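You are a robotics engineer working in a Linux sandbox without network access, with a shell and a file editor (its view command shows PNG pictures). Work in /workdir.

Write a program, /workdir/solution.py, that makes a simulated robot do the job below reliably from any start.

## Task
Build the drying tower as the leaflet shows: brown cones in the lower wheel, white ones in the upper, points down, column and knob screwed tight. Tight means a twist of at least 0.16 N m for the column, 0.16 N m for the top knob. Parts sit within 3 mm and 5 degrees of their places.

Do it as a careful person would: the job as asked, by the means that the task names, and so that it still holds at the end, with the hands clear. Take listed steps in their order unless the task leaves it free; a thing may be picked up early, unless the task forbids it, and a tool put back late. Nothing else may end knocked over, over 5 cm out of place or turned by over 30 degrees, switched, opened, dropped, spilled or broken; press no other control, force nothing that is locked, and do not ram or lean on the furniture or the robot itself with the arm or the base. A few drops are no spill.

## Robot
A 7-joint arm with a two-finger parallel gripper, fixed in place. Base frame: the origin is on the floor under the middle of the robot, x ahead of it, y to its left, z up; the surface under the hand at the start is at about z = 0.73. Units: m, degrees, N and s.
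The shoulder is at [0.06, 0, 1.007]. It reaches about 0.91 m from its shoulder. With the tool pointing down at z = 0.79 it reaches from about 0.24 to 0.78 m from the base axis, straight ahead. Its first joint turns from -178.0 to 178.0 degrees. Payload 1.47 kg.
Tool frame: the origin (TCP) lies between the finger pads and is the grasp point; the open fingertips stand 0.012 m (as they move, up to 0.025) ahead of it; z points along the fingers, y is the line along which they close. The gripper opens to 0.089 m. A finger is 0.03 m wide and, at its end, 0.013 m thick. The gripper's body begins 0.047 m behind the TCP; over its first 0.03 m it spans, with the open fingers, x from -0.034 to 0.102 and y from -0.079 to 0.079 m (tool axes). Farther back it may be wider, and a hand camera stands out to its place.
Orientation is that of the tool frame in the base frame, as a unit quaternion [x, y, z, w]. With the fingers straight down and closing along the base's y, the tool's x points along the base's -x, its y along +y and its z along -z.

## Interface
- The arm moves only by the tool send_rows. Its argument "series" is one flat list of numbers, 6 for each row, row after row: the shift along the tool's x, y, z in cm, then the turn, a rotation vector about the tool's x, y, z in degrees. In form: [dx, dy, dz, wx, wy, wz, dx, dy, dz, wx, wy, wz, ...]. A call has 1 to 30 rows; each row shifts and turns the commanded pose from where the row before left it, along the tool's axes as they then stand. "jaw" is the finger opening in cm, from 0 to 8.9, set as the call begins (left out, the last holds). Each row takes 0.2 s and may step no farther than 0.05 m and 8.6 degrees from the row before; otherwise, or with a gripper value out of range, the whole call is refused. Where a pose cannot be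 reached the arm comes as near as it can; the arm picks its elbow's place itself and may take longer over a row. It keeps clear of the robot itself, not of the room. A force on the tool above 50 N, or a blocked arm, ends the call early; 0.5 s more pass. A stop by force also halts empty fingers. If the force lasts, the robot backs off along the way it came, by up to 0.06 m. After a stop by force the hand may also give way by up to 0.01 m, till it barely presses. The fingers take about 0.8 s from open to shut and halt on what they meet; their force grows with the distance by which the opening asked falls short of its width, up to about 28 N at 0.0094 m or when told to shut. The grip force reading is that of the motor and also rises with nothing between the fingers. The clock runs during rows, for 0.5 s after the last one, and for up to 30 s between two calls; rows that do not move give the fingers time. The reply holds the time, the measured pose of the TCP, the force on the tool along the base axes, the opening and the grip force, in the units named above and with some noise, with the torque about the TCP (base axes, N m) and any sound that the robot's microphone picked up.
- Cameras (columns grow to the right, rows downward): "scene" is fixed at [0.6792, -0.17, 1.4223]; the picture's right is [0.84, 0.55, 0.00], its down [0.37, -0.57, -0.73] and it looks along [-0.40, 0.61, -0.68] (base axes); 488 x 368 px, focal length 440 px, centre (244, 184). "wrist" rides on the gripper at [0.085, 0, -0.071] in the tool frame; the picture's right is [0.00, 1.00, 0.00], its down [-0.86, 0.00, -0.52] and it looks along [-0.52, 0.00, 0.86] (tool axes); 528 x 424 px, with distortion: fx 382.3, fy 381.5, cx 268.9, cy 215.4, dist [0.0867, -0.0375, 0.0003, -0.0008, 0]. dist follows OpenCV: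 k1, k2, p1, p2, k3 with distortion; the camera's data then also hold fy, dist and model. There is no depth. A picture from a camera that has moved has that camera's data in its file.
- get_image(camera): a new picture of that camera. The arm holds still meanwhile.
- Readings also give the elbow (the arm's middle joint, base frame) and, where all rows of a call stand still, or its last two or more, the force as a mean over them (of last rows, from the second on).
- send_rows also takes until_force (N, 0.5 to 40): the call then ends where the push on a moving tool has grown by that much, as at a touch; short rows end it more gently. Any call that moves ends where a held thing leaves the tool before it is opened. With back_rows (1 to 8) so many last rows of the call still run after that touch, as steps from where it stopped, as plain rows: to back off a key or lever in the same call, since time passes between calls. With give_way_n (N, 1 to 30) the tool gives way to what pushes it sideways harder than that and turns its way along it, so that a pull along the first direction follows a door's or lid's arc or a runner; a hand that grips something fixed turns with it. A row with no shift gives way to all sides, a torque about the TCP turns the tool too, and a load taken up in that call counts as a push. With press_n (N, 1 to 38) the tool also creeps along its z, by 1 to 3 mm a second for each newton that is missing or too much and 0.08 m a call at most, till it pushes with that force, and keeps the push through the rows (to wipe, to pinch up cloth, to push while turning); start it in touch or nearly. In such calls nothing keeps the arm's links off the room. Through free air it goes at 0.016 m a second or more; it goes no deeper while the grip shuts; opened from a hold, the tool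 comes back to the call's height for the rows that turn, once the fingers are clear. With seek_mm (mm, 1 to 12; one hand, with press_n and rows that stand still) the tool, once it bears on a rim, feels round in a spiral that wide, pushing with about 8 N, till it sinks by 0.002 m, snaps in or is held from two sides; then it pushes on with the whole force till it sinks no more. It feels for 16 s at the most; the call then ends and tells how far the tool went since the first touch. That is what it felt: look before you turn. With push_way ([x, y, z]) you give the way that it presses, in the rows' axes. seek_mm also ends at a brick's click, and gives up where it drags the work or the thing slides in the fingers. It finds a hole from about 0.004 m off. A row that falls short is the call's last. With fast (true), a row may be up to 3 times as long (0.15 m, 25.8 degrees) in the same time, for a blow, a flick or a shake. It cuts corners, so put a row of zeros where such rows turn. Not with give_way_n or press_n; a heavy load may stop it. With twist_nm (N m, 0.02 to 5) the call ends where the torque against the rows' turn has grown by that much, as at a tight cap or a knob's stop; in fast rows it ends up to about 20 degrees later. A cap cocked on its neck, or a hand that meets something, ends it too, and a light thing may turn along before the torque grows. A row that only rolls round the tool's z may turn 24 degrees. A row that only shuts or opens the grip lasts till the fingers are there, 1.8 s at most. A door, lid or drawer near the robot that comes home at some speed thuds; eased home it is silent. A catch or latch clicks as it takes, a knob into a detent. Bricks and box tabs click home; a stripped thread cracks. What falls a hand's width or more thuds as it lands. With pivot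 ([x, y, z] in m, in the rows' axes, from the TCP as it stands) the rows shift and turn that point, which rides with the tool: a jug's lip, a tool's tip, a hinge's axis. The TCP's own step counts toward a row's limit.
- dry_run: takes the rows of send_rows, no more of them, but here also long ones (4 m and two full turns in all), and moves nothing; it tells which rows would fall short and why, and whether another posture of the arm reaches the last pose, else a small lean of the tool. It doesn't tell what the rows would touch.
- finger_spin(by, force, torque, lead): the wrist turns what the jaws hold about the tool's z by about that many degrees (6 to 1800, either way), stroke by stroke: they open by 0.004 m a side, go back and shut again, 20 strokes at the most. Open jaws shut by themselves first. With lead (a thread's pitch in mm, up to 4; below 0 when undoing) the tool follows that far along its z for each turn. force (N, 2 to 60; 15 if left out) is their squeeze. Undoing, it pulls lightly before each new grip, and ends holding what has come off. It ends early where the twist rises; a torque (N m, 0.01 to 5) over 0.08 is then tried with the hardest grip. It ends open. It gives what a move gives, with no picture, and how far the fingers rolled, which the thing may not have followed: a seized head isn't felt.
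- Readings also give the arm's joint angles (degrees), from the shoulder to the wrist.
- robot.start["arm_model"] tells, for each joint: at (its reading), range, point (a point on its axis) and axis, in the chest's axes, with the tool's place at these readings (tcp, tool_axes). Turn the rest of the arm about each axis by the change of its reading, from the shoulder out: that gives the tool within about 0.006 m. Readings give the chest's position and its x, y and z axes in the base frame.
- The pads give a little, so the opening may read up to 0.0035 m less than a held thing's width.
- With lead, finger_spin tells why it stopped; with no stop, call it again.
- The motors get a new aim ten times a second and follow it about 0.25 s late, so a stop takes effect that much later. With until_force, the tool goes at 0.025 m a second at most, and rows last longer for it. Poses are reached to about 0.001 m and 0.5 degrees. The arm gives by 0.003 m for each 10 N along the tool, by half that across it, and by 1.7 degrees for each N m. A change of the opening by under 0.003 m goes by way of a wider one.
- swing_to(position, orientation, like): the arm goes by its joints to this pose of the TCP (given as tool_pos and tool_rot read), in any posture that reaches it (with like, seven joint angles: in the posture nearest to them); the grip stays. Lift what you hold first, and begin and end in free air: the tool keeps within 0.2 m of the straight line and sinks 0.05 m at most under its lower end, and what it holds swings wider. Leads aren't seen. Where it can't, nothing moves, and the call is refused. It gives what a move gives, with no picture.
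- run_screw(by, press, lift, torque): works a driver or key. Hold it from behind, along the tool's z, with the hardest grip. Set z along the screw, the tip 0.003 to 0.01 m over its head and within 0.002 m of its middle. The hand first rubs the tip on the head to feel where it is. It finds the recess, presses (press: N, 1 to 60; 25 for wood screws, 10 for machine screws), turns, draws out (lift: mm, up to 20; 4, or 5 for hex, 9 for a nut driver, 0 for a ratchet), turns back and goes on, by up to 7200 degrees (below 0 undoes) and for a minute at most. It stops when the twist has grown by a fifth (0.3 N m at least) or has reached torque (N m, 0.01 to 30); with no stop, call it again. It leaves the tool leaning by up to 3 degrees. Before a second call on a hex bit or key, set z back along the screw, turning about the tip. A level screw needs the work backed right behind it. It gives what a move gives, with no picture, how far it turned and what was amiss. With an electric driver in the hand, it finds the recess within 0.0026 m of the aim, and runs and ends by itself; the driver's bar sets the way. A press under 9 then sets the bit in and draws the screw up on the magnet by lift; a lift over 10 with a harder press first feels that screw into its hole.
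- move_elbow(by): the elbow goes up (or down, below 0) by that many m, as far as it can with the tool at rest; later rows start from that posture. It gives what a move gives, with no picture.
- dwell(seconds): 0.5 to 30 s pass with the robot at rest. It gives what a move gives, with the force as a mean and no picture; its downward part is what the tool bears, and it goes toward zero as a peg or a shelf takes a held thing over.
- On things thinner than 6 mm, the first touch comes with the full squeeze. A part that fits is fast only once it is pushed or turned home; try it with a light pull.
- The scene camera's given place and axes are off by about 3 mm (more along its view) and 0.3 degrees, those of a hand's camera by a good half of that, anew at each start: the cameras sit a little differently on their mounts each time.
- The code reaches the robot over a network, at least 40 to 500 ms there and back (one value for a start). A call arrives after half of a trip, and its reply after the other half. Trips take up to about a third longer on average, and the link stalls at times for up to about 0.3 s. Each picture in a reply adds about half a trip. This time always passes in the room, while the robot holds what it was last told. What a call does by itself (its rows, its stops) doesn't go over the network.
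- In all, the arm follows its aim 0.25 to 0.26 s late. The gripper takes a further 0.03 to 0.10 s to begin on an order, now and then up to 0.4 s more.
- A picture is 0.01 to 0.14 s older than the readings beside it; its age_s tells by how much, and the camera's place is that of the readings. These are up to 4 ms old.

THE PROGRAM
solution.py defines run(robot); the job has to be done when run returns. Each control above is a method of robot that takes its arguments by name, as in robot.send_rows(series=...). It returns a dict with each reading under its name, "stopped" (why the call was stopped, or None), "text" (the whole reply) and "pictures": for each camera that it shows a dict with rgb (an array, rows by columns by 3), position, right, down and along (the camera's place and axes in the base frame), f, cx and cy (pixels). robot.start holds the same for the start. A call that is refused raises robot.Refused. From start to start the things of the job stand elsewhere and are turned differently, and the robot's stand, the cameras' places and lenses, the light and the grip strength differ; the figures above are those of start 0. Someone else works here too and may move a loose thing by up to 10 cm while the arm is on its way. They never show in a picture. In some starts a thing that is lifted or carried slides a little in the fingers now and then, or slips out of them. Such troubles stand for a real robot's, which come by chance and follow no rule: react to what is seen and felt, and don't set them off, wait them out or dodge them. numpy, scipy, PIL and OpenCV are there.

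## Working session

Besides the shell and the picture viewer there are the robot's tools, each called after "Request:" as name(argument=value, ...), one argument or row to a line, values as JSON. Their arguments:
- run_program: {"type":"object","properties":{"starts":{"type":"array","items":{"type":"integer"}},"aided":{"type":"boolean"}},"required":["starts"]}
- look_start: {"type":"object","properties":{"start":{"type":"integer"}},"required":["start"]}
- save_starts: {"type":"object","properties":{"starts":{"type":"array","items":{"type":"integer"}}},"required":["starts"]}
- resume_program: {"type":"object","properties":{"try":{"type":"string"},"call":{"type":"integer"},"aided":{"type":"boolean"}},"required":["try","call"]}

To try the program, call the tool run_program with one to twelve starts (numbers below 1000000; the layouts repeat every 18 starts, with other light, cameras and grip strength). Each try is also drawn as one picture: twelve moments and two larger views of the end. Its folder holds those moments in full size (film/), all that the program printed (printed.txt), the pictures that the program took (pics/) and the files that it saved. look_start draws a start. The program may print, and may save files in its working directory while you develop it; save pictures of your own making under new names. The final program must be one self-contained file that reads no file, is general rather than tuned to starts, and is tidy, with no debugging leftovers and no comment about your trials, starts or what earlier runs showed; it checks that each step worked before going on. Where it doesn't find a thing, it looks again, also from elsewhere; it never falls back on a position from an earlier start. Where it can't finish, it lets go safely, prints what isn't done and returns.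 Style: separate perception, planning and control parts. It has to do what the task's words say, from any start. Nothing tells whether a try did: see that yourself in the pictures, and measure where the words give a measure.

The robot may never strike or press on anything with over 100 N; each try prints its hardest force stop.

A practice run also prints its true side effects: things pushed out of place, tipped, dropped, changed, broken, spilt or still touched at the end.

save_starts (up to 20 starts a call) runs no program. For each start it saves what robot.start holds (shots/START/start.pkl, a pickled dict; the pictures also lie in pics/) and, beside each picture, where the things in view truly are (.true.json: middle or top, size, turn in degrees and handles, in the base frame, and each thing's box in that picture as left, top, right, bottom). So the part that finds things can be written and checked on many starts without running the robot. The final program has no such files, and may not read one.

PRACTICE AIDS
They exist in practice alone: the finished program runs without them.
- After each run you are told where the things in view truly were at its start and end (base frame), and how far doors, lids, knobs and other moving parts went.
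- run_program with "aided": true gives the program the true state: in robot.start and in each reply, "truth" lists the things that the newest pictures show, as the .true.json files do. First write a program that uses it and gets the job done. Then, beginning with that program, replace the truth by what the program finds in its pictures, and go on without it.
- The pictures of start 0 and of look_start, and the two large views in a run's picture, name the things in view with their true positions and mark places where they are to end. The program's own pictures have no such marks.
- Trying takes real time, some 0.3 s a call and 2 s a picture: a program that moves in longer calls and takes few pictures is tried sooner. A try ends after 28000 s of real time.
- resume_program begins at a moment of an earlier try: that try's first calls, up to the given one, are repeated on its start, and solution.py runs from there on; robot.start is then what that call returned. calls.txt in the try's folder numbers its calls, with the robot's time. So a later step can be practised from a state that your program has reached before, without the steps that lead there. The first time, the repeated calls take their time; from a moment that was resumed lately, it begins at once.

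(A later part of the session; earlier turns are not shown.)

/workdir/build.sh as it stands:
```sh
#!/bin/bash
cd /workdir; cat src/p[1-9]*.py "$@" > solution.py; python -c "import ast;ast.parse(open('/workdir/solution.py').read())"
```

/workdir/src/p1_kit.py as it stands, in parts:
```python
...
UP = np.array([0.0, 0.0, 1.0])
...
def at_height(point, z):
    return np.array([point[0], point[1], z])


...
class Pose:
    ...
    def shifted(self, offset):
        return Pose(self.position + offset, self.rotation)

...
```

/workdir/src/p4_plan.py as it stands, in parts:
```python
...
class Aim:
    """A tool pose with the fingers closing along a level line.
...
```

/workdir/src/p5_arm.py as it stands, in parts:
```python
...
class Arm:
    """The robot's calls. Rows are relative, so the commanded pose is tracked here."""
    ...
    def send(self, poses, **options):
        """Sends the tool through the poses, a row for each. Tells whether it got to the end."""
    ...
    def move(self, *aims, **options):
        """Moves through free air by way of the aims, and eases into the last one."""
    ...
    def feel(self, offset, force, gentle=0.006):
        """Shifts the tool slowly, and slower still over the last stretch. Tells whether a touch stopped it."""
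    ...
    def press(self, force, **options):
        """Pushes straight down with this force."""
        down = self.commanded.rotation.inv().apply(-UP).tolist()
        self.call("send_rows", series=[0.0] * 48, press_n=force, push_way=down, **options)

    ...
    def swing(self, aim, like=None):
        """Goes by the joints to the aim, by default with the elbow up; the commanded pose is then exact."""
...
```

```bash
cd /workdir && cut -c1-230 runs/014_start0/dev.log | head -150
```

```text
#0 t=0 cpu=1 survey  J=[70, -27, -1, 139, 0, 67, -111]
  surveyed True 4 foot(0.40@61) carry(0.52@31) wheel(0.64@56) wheel(0.66@75) knob(0.56@80) colum(0.64@93) n=16
#10 t=12.0 cpu=7 calibrate  J=[104, -14, 6, 105, 2, 58, -1]
  locate foot share 0.52 moved [ 1.2 -0.8  0. ] 0.0 err [0.1 0.5 0.2] lean 0.0/0
  locate foot share 0.73 moved [-0.1 -0.   0. ] 0.0 err [0.  0.5 0.2] lean 0.0/0
  surveyed True 4 foot(0.40@61) carry(0.52@31) wheel(0.64@56) wheel(0.66@75) knob(0.56@79) colum(0.64@93) n=16
#19 t=41.0 cpu=14 pick wheel r=0.657 roll=0 pitch=0 J=[88, -11, -24, 139, -6, 51, -129]
  locate wheel share 0.86 moved [-0.1 -1.   0. ] -0.1 err [-0.2 -0.4  0. ] lean 0.0/0 yaw -0.3
  locate wheel share 0.67 moved [ 0.  -0.7  0. ] 0.1 err [-0.2 -1.1  0. ] lean 0.0/0 yaw -0.2
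#28 t=65.4 cpu=15 mount wheel J=[92, 49, -25, 75, 21, 60, -11]
  held wheel share 0.61 at [ 0.5 -0.  51.7] moved [ 0.4 -0.  -0.2] turn [-0.   0.1 -0.5] o=0.0304 err [-0.2  0.2  0.4] lean 0.2/0 yaw 0.5
  locate foot share 0.80 moved [-0. -0.  0.] 0.0 err [0.  0.4 0.2] lean 0.0/0
    #33 send_rows p=[0.2535, 0.3501, 0.8388] F=[-0.9, 0.1, -3.0] o=0.0304 ["stopped in row 6: the force on the tool changed by as much as was asked; the commanded pose now lies on the row's line, as far a
  lowered high=37.1
  held wheel share 0.64 at [ 0.6 -0.  51.9] moved [0.1 0.  0.1] turn [-0.  -0.1 -0. ] o=0.0304 err [-0.3 -0.1  0.6] lean 0.3/0 yaw -0.5
  locate foot share 0.73 moved [ 0.  -0.1  0. ] 0.0 err [0.1 0.4 0.2] lean 0.0/0
    #39 send_rows p=[0.2523, 0.3497, 0.8387] F=[-0.1, -0.9, -2.0] o=0.0304 ["stopped in row 6: the force on the tool changed by as much as was asked; the commanded pose now lies on the row's line, as far a
  lowered high=36.8
  held wheel share 0.74 at [ 0.7 -0.  51.3] moved [ 0.1 -0.  -0.6] turn [-0.   0.2 -0. ] o=0.0304 err [-0.1  0.3  0.6] lean 0.3/0 yaw -0.5
  locate foot share 0.79 moved [-0.   0.1  0. ] 0.0 err [0.  0.6 0.2] lean 0.0/0
    #45 send_rows p=[0.2529, 0.3499, 0.8021] F=[-0.8, 0.5, -3.5] o=0.0304 ["stopped in row 16: the force on the tool changed by as much as was asked; the commanded pose now lies on the row's line, as far 
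  lowered high=0.8
#47 t=93.4 cpu=15 verify  J=[97, -3, -36, 141, -2, 41, 27]
  locate wheel share 0.65 moved [-0.7 -0.   0. ] 0.4 err [-0.7  0.4  0. ] lean 0.0/0 yaw -0.1
  seated wheel share 0.69 dz 0.9 lean 0.7 err [0.  0.5 0. ] lean 0.0/0 yaw -0.1
#48 t=93.4 cpu=16 pick column r=0.636 roll=-15 pitch=0 J=[97, -3, -36, 141, -2, 41, 27]
  locate column share 0.61 moved [-0.   0.5  0. ] 0.0 err [-0.1  1.4  0.2] lean 0.0/0
  locate column share 0.45 moved [0.3 0.4 0. ] 0.0 err [0.1 1.8 0.2] lean 0.0/0
#57 t=109.0 cpu=16 mount column J=[102, 41, -14, 82, 10, 58, 9]
  held column share 0.61 at [-1.4  0.  71.7] moved [-2.  0. -0.] turn [ 0.  -0.3 -0. ] o=0.0246 err [ 0.1 -0.4 -0.5] lean 0.2/0
  locate wheel share 0.81 moved [-0.3  0.   0. ] 0.2 err [-0.2  0.5  0. ] lean 0.0/0 yaw 0.2
    #62 send_rows p=[0.2554, 0.351, 0.8722] F=[0.2, 0.0, -1.4] o=0.0246 ["stopped in row 3: the force on the tool changed by as much as was asked; the commanded pose now lies on the row's line, as far a
  lowered high=10.5
#62 t=117.4 cpu=17 screw column  J=[88, -6, -27, 139, -4, 46, 2]
    #63 send_rows p=[0.2546, 0.3512, 0.8668] F=[-2.1, -3.2, 2.7] o=0.0246 []
    #64 finger_spin p=[0.2538, 0.3497, 0.8638] F=[-0.1, -0.3, -0.2] o=0.0377 ['fingers rolled: 1050.0', 'strokes: 7']
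    #65 finger_spin p=[0.2539, 0.3502, 0.8632] F=[-0.1, -0.4, -1.0] o=0.0377 ['fingers rolled: 398.0', 'strokes: 5', 'stopped: the twist at the wrist rose to the torque asked for']
#67 t=229.5 cpu=17 verify  J=[60, -11, 0, 134, 0, 56, 0]
  locate wheel share 0.80 moved [-0.3  0.2  0. ] -0.0 err [-0.3 -0.4  0. ] lean 0.0/0 yaw 0.2
  seated column share 0.69 dz 0.6 lean 0.1 err [ 0.   0.5 -0.7] lean 0.0/0
#68 t=229.5 cpu=19 pick brown cone r=0.525 roll=0 pitch=0 J=[60, -11, 0, 134, 0, 56, 0]
  locate brown cone share 0.74 moved [0.6 1.  0. ] 0.0 err [0.8 0.8 0. ] lean 0.0/0
  locate brown cone share 0.91 moved [-1.1 -0.7  0. ] 0.0 err [-0.3  0.1  0. ] lean 0.0/0
#77 t=246.1 cpu=19 mount brown cone J=[39, 19, -18, 113, 8, 50, -5]
  held brown cone share 0.80 at [-3.7 -0.  92.5] moved [-3.2 -0.   2.9] turn [-0.  -0.3 -0. ] o=0.0113 err [-2.6 -2.7 -2.5] lean 0.4/0
  locate wheel share 0.83 moved [-0.4 -0.2  0. ] -0.1 err [-0.4 -0.7  0. ] lean 0.0/0 yaw 0.0
    #83 send_rows p=[0.2778, 0.3934, 0.8636] F=[-0.3, 0.8, 0.5] o=0.0113 ["stopped in row 4: the force on the tool changed by as much as was asked; the commanded pose now lies on the row's line, as far a
  lowered high=18.1
  held brown cone share 0.51 at [-2.  -0.  92.9] moved [ 1.7 -0.   0.4] turn [-0.   1.5  0. ] o=0.0113 err [-1.4 -2.5 -3.4] lean 1.0/0
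  locate wheel share 0.83 moved [-0.2 -0.4  0. ] -0.0 err [-0.2  0.1  0. ] lean 0.0/0 yaw 0.0
    #90 send_rows p=[0.2773, 0.3946, 0.8426] F=[-0.4, 0.6, 0.7] o=0.0113 ["stopped in row 12: the force on the tool changed by as much as was asked; the commanded pose now lies on the row's line, as far 
  lowered high=-3.2
#92 t=269.7 cpu=21 verify  J=[57, 3, 4, 127, 0, 51, 0]
  locate wheel share 0.87 moved [-0.5 -0.4  0. ] -0.0 err [-0.4 -0.9  0. ] lean 0.0/0 yaw -0.0
  seated brown cone share 0.94 dz 2.0 lean 0.5 err [0.6 0.1 0. ] lean 0.0/0
#93 t=269.7 cpu=23 pick brown cone r=0.509 roll=0 pitch=0 J=[57, 3, 4, 127, 0, 51, 0]
  locate brown cone share 0.76 moved [0.2 0.6 0. ] 0.0 err [0.5 0.2 0. ] lean 0.0/0
  locate brown cone share 0.90 moved [-0.5 -0.2  0. ] 0.0 err [0.1 0.1 0. ] lean 0.0/0
#102 t=285.8 cpu=23 mount brown cone J=[35, 15, -10, 117, 3, 48, -2]
  held brown cone share 0.65 at [-1.1 -0.  91.7] moved [-0.9 -0.   1.5] turn [-0.   0.5 -0. ] o=0.0115 err [-1.2 -0.2 -1.1] lean 0.6/0
  locate wheel share 0.79 moved [-0.7  0.5  0. ] -0.3 err [-0.7 -0.   0. ] lean 0.0/0 yaw -0.3
    #108 send_rows p=[0.3013, 0.3429, 0.8431] F=[-0.1, -0.1, 0.8] o=0.0115 ["stopped in row 13: the force on the tool changed by as much as was asked; the commanded pose now lies on the row's line, as far 
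  lowered high=-1.6
#110 t=302.1 cpu=25 verify  J=[48, -4, 7, 135, 1, 49, 59]
  locate wheel share 0.66 moved [-0.6  0.5  0. ] 3.9 err [-0.6  1.   0. ] lean 0.0/0 yaw 3.6
  seated brown cone share 0.24 dz 0.2 lean 0.3 err [-0.2  2.3  0. ] lean 0.0/0
#111 t=302.1 cpu=27 pick brown cone r=0.495 roll=0 pitch=0 J=[48, -4, 7, 135, 1, 49, 59]
  locate brown cone share 0.78 moved [0.1 0.9 0. ] 0.0 err [-0.3  0.3  0. ] lean 0.0/0
  locate brown cone share 0.90 moved [-0.8 -0.6  0. ] 0.0 err [-1.1 -0.4  0. ] lean 0.0/0
#121 t=319.3 cpu=27 mount brown cone J=[33, 13, -4, 120, 1, 47, -1]
  held brown cone share 0.14 at [ 1.8 -0.  88.4] moved [ 1.2 -0.  -0.8] turn [-0.  -0.1  0. ] o=0.0112 err [-0.4 -0.1  1.7] lean 0.1/0
  locate wheel share 0.91 moved [0.6 0.  0. ] -3.0 err [0.6 0.5 0. ] lean 0.0/0 yaw 0.5
    #127 send_rows p=[0.2214, 0.3828, 0.8434] F=[-0.2, -0.9, 0.9] o=0.0112 ["stopped in row 10: the force on the tool changed by as much as was asked; the commanded pose now lies on the row's line, as far 
  lowered high=1.2
#129 t=336.2 cpu=29 verify  J=[52, -4, 15, 135, 2, 49, -71]
  locate wheel share 0.91 moved [ 0.4 -0.   0. ] 0.4 err [0.4 0.4 0. ] lean 0.0/0 yaw -0.0
  seated brown cone share 0.96 dz 0.9 lean 0.3 err [0.5 1.  0. ] lean 0.0/0
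#130 t=336.2 cpu=31 pick brown cone r=0.484 roll=-15 pitch=0 J=[52, -4, 15, 135, 2, 49, -71]
  locate brown cone share 0.74 moved [0.  0.5 0. ] 0.0 err [-0.2  0.7  0. ] lean 0.0/0
  locate brown cone share 0.90 moved [-0.9 -0.2  0. ] 0.0 err [-1.1  0.5  0. ] lean 0.0/0
#141 t=356.8 cpu=31 mount brown cone J=[31, 11, 4, 123, -1, 46, 16]
  held brown cone share 0.46 at [-1.5  0.  95.2] moved [-2.2  0.   4.6] turn [-0.   0.2  0. ] o=0.0119 err [-0.6  3.5 -4.5] lean 0.4/0
  locate wheel share 0.64 moved [-0.1  0.8  0. ] 3.5 err [-0.   1.3  0. ] lean 0.0/0 yaw 3.5
    #146 send_rows p=[0.2646, 0.3032, 0.8642] F=[-0.3, -0.4, 1.5] o=0.0119 ["stopped in row 4: the force on the tool changed by as much as was asked; the commanded pose now lies on the row's line, as far a
  lowered high=16.0
  held brown cone share 0.93 at [ 1.9  0.  89.8] moved [ 3.4  0.  -5.4] turn [0.  0.5 0. ] o=0.0119 err [-0.2  0.2  0.6] lean 0.6/0
  locate wheel share 0.68 moved [-0.3  0.5  0. ] -0.4 err [-0.3  1.   0. ] lean 0.0/0 yaw 3.2
    #153 send_rows p=[0.2633, 0.3057, 0.8432] F=[0.1, 0.8, 0.9] o=0.0119 ["stopped in row 11: the force on the tool changed by as much as was asked; the commanded pose now lies on the row's line, as far 
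  lowered high=0.4
#155 t=379.6 cpu=32 verify  J=[37, -14, 18, 145, 7, 48, 124]
  locate wheel share 0.70 moved [-0.6  0.7  0. ] 3.1 err [-0.5  1.2  0. ] lean 0.0/0 yaw 3.3
  seated brown cone share 0.17 dz 1.8 lean 0.7 err [3.2 1.1 0. ] lean 0.0/0
#156 t=379.6 cpu=34 pick brown cone r=0.475 roll=-15 pitch=0 J=[37, -14, 18, 145, 7, 48, 124]
  locate brown cone share 0.75 moved [0.2 0.7 0. ] 0.0 err [0.2 0.7 0. ] lean 0.0/0
  locate brown cone share 0.92 moved [-1.2 -0.7  0. ] 0.0 err [-1. -0.  0.] lean 0.0/0
#166 t=398.2 cpu=34 mount brown cone J=[33, 9, 6, 125, -2, 46, 16]
  held brown cone share 0.94 at [ 0.4  0.  89.4] moved [ 0.8  0.  -1. ] turn [-0.   0.1 -0. ] o=0.0115 err [-0.1 -0.1  1.4] lean 0.3/0
  locate wheel share 0.79 moved [-0.   0.4  0. ] -3.6 err [0.  0.8 0. ] lean 0.0/0 yaw -0.3
    #172 send_rows p=[0.2143, 0.3279, 0.843] F=[0.3, 0.0, 1.4] o=0.0115 ["stopped in row 10: the force on the tool changed by as much as was asked; the commanded pose now lies on the row's line, as far 
  lowered high=0.6
#174 t=415.7 cpu=35 verify  J=[56, -15, 9, 146, 3, 48, -142]
  locate wheel share 0.68 moved [0.1 0.4 0. ] -7.9 err [0.1 0.9 0. ] lean 0.0/0 yaw -8.2
  seated brown cone share 0.16 dz -2.4 lean 0.2 err [-2.7  6.4  0. ] lean 0.0/0
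#175 t=415.7 cpu=36 pick wheel r=0.635 roll=45 pitch=0 J=[56, -15, 9, 146, 3, 48, -142]
  locate wheel share 0.84 moved [ 0.  -0.4  0. ] 0.1 err [ 0.4 -0.2  0. ] lean 0.0/0 yaw 0.0
  locate wheel share 0.63 moved [ 0.4 -0.5  0. ] 0.0 err [ 0.8 -0.7  0. ] lean 0.0/0 yaw 0.1
#185 t=434.5 cpu=36 mount wheel J=[54, 42, 2, 83, -2, 55, -44]
  held wheel share 0.77 at [ 0.   0.  51.6] moved [ 0.5  0.  -0.4] turn [0.  0.  0.2] o=0.0319 err [0.2 0.2 1.2] lean 0.2/0 yaw -0.2
  locate wheel share 0.87 moved [-0.2  0.1  0. ] 7.9 err [-0.2  0.6  0. ] lean 0.0/0 yaw -0.3
    #190 send_rows p=[0.2536, 0.3502, 0.9046] F=[-0.5, -0.7, -1.9] o=0.0319 ["stopped in row 17: the force on the tool changed by as much as was asked; the commanded pose now lies on the row's line, as far 
  lowered high=1.0
#192 t=448.8 cpu=37 verify  J=[56, -12, 5, 133, 1, 59, 12]
  locate wheel share 0.67 moved [-0.6 -0.8  0. ] 0.0 err [-0.6 -0.4  0. ] lean 0.0/0 yaw -0.2
  seated wheel share 0.74 dz 1.5 lean 0.5 err [0.  0.5 0. ] lean 0.0/0 yaw -0.2
#193 t=448.8 cpu=37 pick knob r=0.560 roll=0 pitch=0 J=[56, -12, 5, 133, 1, 59, 12]
  locate knob share 0.76 moved [ 0.  -0.5  0. ] 0.0 err [-0.2  0.2  0.1] lean 0.0/0
  locate knob share 0.69 moved [-0.  -0.4  0. ] 0.0 err [-0.3 -0.2  0.1] lean 0.0/0
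#202 t=463.5 cpu=37 mount knob J=[66, 31, 15, 106, -11, 44, 7]
  held knob share 0.63 at [-2.6  0.  34.3] moved [-2.   0.   3.1] turn [0.  0.8 0. ] o=0.0296 err [-0.5 -2.  -3.1] lean 1.0/1
  locate wheel share 0.76 moved [-0.3 -0.5  0. ] -0.3 err [-0.3 -0.1  0. ] lean 0.0/0 yaw -0.4
    #207 send_rows p=[0.255, 0.3536, 0.9346] F=[-0.1, -0.2, 0.8] o=0.0296 ["stopped in row 4: the force on the tool changed by as much as was asked; the commanded pose now lies on the row's line, as far a
  lowered high=8.3
#207 t=471.7 cpu=38 screw knob  J=[50, -10, 10, 133, 2, 58, -1]
    #208 send_rows p=[0.2554, 0.3539, 0.9345] F=[-1.4, -1.3, 5.9] o=0.0296 []
    #209 finger_spin p=[0.2488, 0.3561, 0.9461] F=[-0.2, 0.5, 0.7] o=0.0 ['heard: thud', 'fingers rolled: 160.0', 'strokes: 2', 'stopped: the grip shut on nothing']
    #210 finger_spin p=[0.2488, 0.3561, 0.9461] F=[0.0, 0.1, 0.8] o=0.0 ['fingers rolled: 0.0', 'strokes: 0', 'stopped: the jaws are shut, and hold nothing']
    #211 finger_spin p=[0.2488, 0.3561, 0.9461] F=[1.1, -0.1, 0.2] o=0.0 ['fingers rolled: 0.0', 'strokes: 0', 'stopped: the jaws are shut, and hold nothing']
    #212 finger_spin p=[0.2488, 0.3561, 0.9461] F=[-0.8, -0.2, 1.2] o=0.0 ['fingers rolled: 0.0', 'strokes: 0', 'stopped: the jaws are shut, and hold nothing']
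    #213 finger_spin p=[0.2488, 0.3561, 0.9461] F=[-0.1, -0.3, 0.4] o=0.0 ['fingers rolled: 0.0', 'strokes: 0', 'stopped: the jaws are shut, and hold nothing']
#215 !!! SETBACK the knob did not come tight
#215 t=505.7 cpu=38 survey  J=[59, -15, 2, 124, 0, 70, 0]
  surveyed True 4 foot(0.40@61) wheel(0.40@61) colum(0.40@61) wheel(0.40@61) carry(0.52@31) knob(0.50@89) n=18
#225 t=517.0 cpu=43 pick knob r=0.501 roll=0 pitch=0 J=[104, -13, 5, 105, 1, 58, -1]
  locate knob share 0.42 moved [ 0.1 -1.1  0. ] 0.0 err [ 0.2  0.4 -3.9] lean 0.0/90
  locate knob share 0.33 moved [ 0.2 -2.8  0. ] 0.0 err [ 0.4 -2.4 -3.9] lean 0.0/90
#234 t=537.9 cpu=43 mount knob J=[95, 20, -6, 122, 4, 37, -3]
  held knob share 0.38 at [-1.4 -0.  34.4] moved [-1.3 -0.   2.1] turn [-0. -0.  0.] o=0.0287 err [-1.6 -3.5 -6.5] lean 0.2/90
  locate wheel share 0.77 moved [ 0.2 -0.5  0. ] -0.4 err [ 0.2 -0.   0. ] lean 0.0/0 yaw -0.4
    #239 send_rows p=[0.255, 0.352, 0.9351] F=[-1.1, -0.1, 1.0] o=0.0287 ["stopped in row 4: the force on the tool changed by as much as was asked; the commanded pose now lies on the row's line, as far a
  lowered high=8.7
#239 t=546.1 cpu=43 screw knob  J=[81, -11, -19, 134, -5, 57, 4]
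    #240 send_rows p=[0.2554, 0.3526, 0.9349] F=[-0.3, -1.3, 4.9] o=0.0287 []
    #241 finger_spin p=[0.2545, 0.3512, 0.931] F=[-0.4, 0.0, 1.2] o=0.0 ['heard: thud, thud, thud, thud', 'fingers rolled: 150.0', 'strokes: 2', 'stopped: the grip shut on nothing']
    #242 finger_spin p=[0.2545, 0.3512, 0.931] F=[0.4, 0.4, -0.5] o=0.0 ['fingers rolled: 0.0', 'strokes: 0', 'stopped: the jaws are shut, and hold nothing']
    #243 finger_spin p=[0.2545, 0.3512, 0.931] F=[0.2, -0.1, 0.0] o=0.0 ['fingers rolled: 0.0', 'strokes: 0', 'stopped: the jaws are shut, and hold nothing']
    #244 finger_spin p=[0.2545, 0.3512, 0.931] F=[-0.3, 0.1, 0.1] o=0.0 ['fingers rolled: 0.0', 'strokes: 0', 'stopped: the jaws are shut, and hold nothing']
    #245 finger_spin p=[0.2545, 0.3512, 0.931] F=[0.4, 0.2, 0.3] o=0.0 ['fingers rolled: 0.0', 'strokes: 0', 'stopped: the jaws are shut, and hold nothing']
#247 !!! SETBACK the knob did not come tight
#247 t=579.9 cpu=43 survey  J=[61, -15, 0, 126, 0, 68, 0]
  surveyed False 4 foot(0.40@61) wheel(0.40@61) colum(0.40@61) wheel(0.40@61) carry(0.52@31) n=17
```

View /workdir/runs/014_start0/film.png

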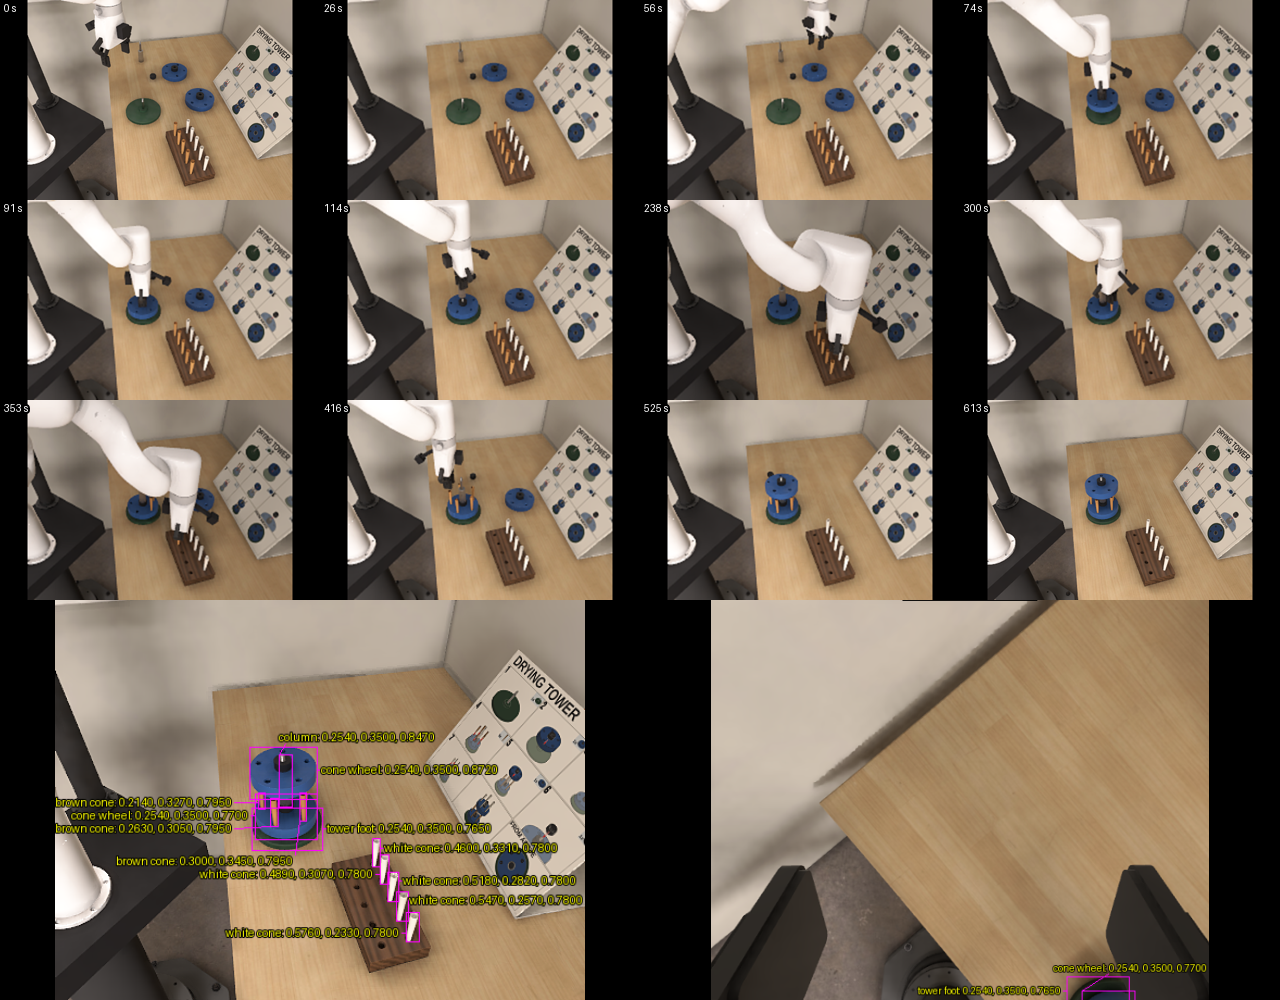

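```bash
cd /workdir && sed -n '200,210p' runs/014_start0/calls.txt | cut -c1-150; cat > dev/exp1.py <<'E'

def run(robot):
    np.set_printoptions(precision=2,suppress=True,linewidth=200)
    STD=('time_s','tool_pos','tool_rot','force','moment','opening','grip_force','joint angles','elbow','chest position','chest axes',"joints allow a turn about the tool's z of")
    class S:
        start=robot.start; Refused=robot.Refused
        def __getattr__(s,n):
            def f(**k):
                r=getattr(robot,n)(**k); s.r=r; return r
            return f
    sp=S(); a=Arm(sp)
    def show(tag):
        r=sp.r; print(tag,r['time_s'],(a.tool.position-[*c[:2],0])*1e3,r['force'],[l for l in r['text'].split('\n') if l.split(':')[0] not in STD])
    c=np.array([.2541,.3505,.95])
    a.swing(Aim(c))
    E=[]
    for k in range(6):
        a.move(Aim(c+[0,0,.004])); e1=a.tool.position-a.commanded.position
        a.feel(-.004*UP,4,gentle=.004); e2=a.tool.position-a.commanded.position
        a.send([a.commanded.shifted(np.array([.0001,0,0]))]); e3=a.tool.position-a.commanded.position
        print(e1*1e3,e2*1e3,e3*1e3)
    for off in ([0,0],[.0003,0],[0,.003],[-.0035,0],[.002,-.002]):
        a.swing(Aim(c+[*off,0]),a.joints); a.move(Aim(at_height(c+[*off,0],.939))); show('over')
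        a.feel(-.012*UP,3,gentle=.012); show(' touch')
        a.press(6,seek_mm=4); show(' seek')
        a.send([a.commanded.shifted(.006*k*UP) for k in (1,2,3)])
    r=robot.get_image(camera='wrist'); print([(t['name'],t['centre'],t['tilt']) for t in r['truth'] if 'cone' not in t['name']])
    print(robot.dry_run(series=[0,0,0,0,60,0, 30,0,0,0,0,0, 0,0,0,0,0,200]))
E
./build.sh dev/exp1.py
```

```text
200 460.8 s get_image
201 462.1 s send_rows
202 463.5 s send_rows
203 465.8 s send_rows
204 468.6 s send_rows
205 468.7 s get_image
206 470.3 s send_rows
207 471.7 s send_rows
208 473.9 s send_rows
209 494.1 s finger_spin
210 496.2 s finger_spin
```

Request:
resume_program(
  try="014_start0",
  call=204,
  aided=true,
)

```text
start 0: the program ran to its end; ended at 551 s after 46 calls; force stops 0; side effects: tower knob is still touched; picture: runs/015_start0/film.png
truly, at the start (base frame, m): tower foot middle [0.254, 0.35, 0.765], turned -80.0 degrees; cone wheel middle [0.414, 0.527, 0.75], turned -33.0 degrees; cone wheel middle [0.229, 0.634, 0.75], turned -43.0 degrees; brown cone middle [0.431, 0.297, 0.78], turned -41.0 degrees; brown cone middle [0.46, 0.272, 0.78], turned -41.0 degrees; brown cone middle [0.489, 0.248, 0.78], turned -41.0 degrees; brown cone middle [0.517, 0.223, 0.78], turned -41.0 degrees; brown cone middle [0.546, 0.198, 0.78], turned -41.0 degrees; white cone middle [0.46, 0.331, 0.78], turned -41.0 degrees; white cone middle [0.489, 0.307, 0.78], turned -41.0 degrees; white cone middle [0.518, 0.282, 0.78], turned -41.0 degrees; white cone middle [0.547, 0.257, 0.78], turned -41.0 degrees; white cone middle [0.576, 0.233, 0.78], turned -41.0 degrees; column middle [0.031, 0.634, 0.786], turned -31.0 degrees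; top knob middle [0.163, 0.55, 0.741], turned -73.0 degrees; carrying block middle [0.503, 0.265, 0.745], turned -41.0 degrees
truly, at the end (base frame, m): tower foot middle [0.254, 0.35, 0.765], turned -80.0 degrees; cone wheel middle [0.254, 0.35, 0.872], turned -86.0 degrees; cone wheel middle [0.254, 0.35, 0.77], turned -80.0 degrees; brown cone middle [0.213, 0.328, 0.795], turned 139.0 degrees; brown cone middle [0.262, 0.304, 0.795], turned -132.0 degrees; brown cone middle [0.3, 0.343, 0.795], turned -71.0 degrees; brown cone middle [0.274, 0.391, 0.795], turned -1.0 degrees; white cone middle [0.46, 0.331, 0.78], turned -41.0 degrees; white cone middle [0.489, 0.307, 0.78], turned -41.0 degrees; white cone middle [0.518, 0.282, 0.78], turned -41.0 degrees; white cone middle [0.547, 0.257, 0.78], turned -41.0 degrees; white cone middle [0.576, 0.233, 0.78], turned -41.0 degrees; column middle [0.254, 0.35, 0.847], turned 161.0 degrees; top knob middle [0.256, 0.35, 0.929], turned -93.0 degrees; carrying block middle [0.503, 0.265, 0.745], turned -41.0 degrees
, 0.35, 0.765], 0), ('column', [0.254, 0.35, 0.847], 0), ('top knob', [0.256, 0.35, 0.93], 1), ('carrying block', [0.503, 0.265, 0.745], 0)]
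{'stopped': None, 'text': 'every row is in reach', 'every row is in reach': '', 'truth': [{'name': 'tower foot', 'centre': [0.254, 0.35, 0.765], 'size': [0.14, 0.14, 0.071], 'yaw': -80.0, 'tilt': 0, 'foot_top_z': [0.73, 0.801]}, {'name': 'cone wheel', 'centre': [0.254, 0.35, 0.872], 'size': [0.12, 0.12, 0.04], 'yaw': -86.0, 'tilt': 0, 'foot_top_z': [0.852, 0.892]}, {'name': 'cone wheel', 'centre': [0.254, 0.35, 0.77], 'size': [0.12, 0.12, 0.04], 'yaw': -80.0, 'tilt': 0, 'foot_top_z': [0.75, 0.79]}, {'name': 'brown cone', 'centre': [0.213, 0.328, 0.795], 'size': [0.012, 0.012, 0.084], 'yaw': 139.0, 'tilt': 0, 'foot_top_z': [0.753, 0.837]}, {'name': 'brown cone', 'centre': [0.262, 0.304, 0.795], 'size': [0.012, 0.012, 0.084], 'yaw': -132.0, 'tilt': 0, 'foot_top_z': [0.753, 0.837]}, {'name': 'brown cone', 'centre': [0.22, 0.382, 0.795], 'size': [0.012, 0.012, 0.084], 'yaw': 68.0, 'tilt': 0, 'foot_top_z': [0.753, 0.837]}, {'name': 'brown cone', 'centre': [0.3, 0.343, 0.795], 'size': [0.012, 0.012, 0.084], 'yaw': -71.0, 'tilt': 0, 'foot_top_z': [0.753, 0.837]}, {'name': 'brown cone', 'centre': [0.274, 0.391, 0.795], 'size': [0.012, 0.012, 0.084], 'yaw': -1.0, 'tilt': 0, 'foot_top_z': [0.753, 0.837]}, {'name': 'white cone', 'centre': [0.46, 0.331, 0.78], 'size': [0.012, 0.012, 0.084], 'yaw': -41.0, 'tilt': 0, 'foot_top_z': [0.738, 0.822]}, {'name': 'white cone', 'centre': [0.489, 0.307, 0.78], 'size': [0.012, 0.012, 0.084], 'yaw': -41.0, 'tilt': 0, 'foot_top_z': [0.738, 0.822]}, {'name': 'white cone', 'centre': [0.518, 0.282, 0.78], 'size': [0.012, 0.012, 0.084], 'yaw': -41.0, 'tilt': 0, 'foot_top_z': [0.738, 0.822]}, {'name': 'white cone', 'centre': [0.547, 0.257, 0.78], 'size': [0.012, 0.012, 0.084], 'yaw': -41.0, 'tilt': 0, 'foot_top_z': [0.738, 0.822]}, {'name': 'white cone',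 'centre': [0.576, 0.233, 0.78], 'size': [0.012, 0.012, 0.084], 'yaw': -41.0, 'tilt': 0, 'foot_top_z': [0.738, 0.822]}, {'name': 'column', 'centre': [0.254, 0.35, 0.847], 'size': [0.026, 0.026, 0.113], 'yaw': 161.0, 'tilt': 0, 'foot_top_z': [0.79, 0.903]}, {'name': 'top knob', 'centre': [0.256, 0.35, 0.93], 'size': [0.03, 0.03, 0.023], 'yaw': -93.0, 'tilt': 1, 'foot_top_z': [0.918, 0.941]}, {'name': 'carrying block', 'centre': [0.503, 0.265, 0.745], 'size': [0.198, 0.098, 0.03], 'yaw': -41.0, 'tilt': 0, 'foot_top_z': [0.73, 0.76]}], 'pictures': {}}
```

```bash
cd /workdir && head -22 runs/015_start0/printed.txt | cut -c1-420
```

```text
[-0.8  0.5  0. ] [-0.2  0.1 -0.3] [-0.4  0.1 -0.2]
[0.3 0.6 0.9] [0.4 0.7 0.6] [ 0.1  0.8 -0.7]
[ 0.1  0.5 -0.3] [ 0.   0.2 -0.1] [0.  0.2 0.1]
[-0.5 -1.6  0.5] [0.5 0.2 0.8] [ 0.2  0.  -0.4]
[-1.  -0.5 -1.4] [ 0.3 -0.7  0.1] [-0.3  0.1  0. ]
[ 0.9 -0.1 -0.1] [-0.2  0.7 -0.5] [ 0.4 -0.2  0.4]
over 490.9 [  0.6   0.5 939.1] [0.3, 0.4, 0.7] []
 touch 492.8 [  0.4  -0.1 931.8] [-0.3, -1.4, 0.3] ["stopped in row 6: the force on the tool changed by as much as was asked; the commanded pose now lies on the row's line, as far along as the tool got"]
 seek 499.4 [  0.4  -0.3 931.8] [0.0, -0.5, -0.2] ['mean force: [-0.05, -1.87, 5.52]', 'the tool went since the first touch: [0.0001, -0.0004, 0.0]', 'stopped in row 8: it sank and bears again, or is held from two sides; the commanded pose is now the measured one']
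over 502.8 [  0.9   0.6 939.1] [-0.2, -0.6, -0.9] []
 touch 504.6 [  0.5  -0.2 931.7] [0.0, 1.0, -0.1] ["stopped in row 6: the force on the tool changed by as much as was asked; the commanded pose now lies on the row's line, as far along as the tool got"]
 seek 509.7 [  0.4  -0.6 931.7] [1.2, -0.6, 0.1] ['mean force: [-0.25, -0.54, 5.37]', 'the tool went since the first touch: [-0.0002, -0.0005, 0.0]', 'stopped in row 8: it sank and bears again, or is held from two sides; the commanded pose is now the measured one']
over 513.1 [  0.3   3.2 938.6] [0.0, 0.9, -0.4] []
 touch 514.8 [  1.2   3.7 935. ] [0.2, -0.4, 0.4] ["stopped in row 5: the force on the tool changed by as much as was asked; the commanded pose now lies on the row's line, as far along as the tool got"]
 seek 523.6 [  0.4  -0.4 931.8] [0.2, 0.5, 0.6] ['mean force: [0.12, 0.08, 5.35]', 'the tool went since the first touch: [-0.0005, -0.0041, -0.0032]', 'stopped in row 8: it sank and bears again, or is held from two sides; the commanded pose is now the measured one']
over 527.0 [ -3.8  -1.2 939.1] [-0.7, -0.3, -0.7] []
 touch 528.4 [ -4.   -0.4 935.1] [-0.3, 0.1, 0.2] ["stopped in row 4: the force on the tool changed by as much as was asked; the commanded pose now lies on the row's line, as far along as the tool got"]
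 seek 537.8 [  0.5  -0.6 931.6] [0.9, -0.9, -0.1] ['mean force: [0.12, -0.35, 5.38]', 'the tool went since the first touch: [0.0043, -0.0001, -0.0031]', 'stopped in row 8: it sank and bears again, or is held from two sides; the commanded pose is now the measured one']
over 541.2 [  2.   -3.3 939.1] [-0.6, -0.6, -0.3] []
 touch 542.7 [  2.   -2.7 935. ] [-0.7, 0.3, -0.8] ["stopped in row 5: the force on the tool changed by as much as was asked; the commanded pose now lies on the row's line, as far along as the tool got"]
 seek 549.8 [  0.5  -0.1 931.8] [0.0, 0.9, 1.1] ['mean force: [-0.34, -0.93, 5.4]', 'the tool went since the first touch: [-0.0013, 0.0019, -0.0033]', 'stopped in row 8: it sank and bears again, or is held from two sides; the commanded pose is now the measured one']
[('tower foot', [0.254, 0.35, 0.765], 0), ('column', [0.254, 0.35, 0.847], 0), ('top knob', [0.256, 0.35, 0.93], 1), ('carrying block', [0.503, 0.265, 0.745], 0)]
```

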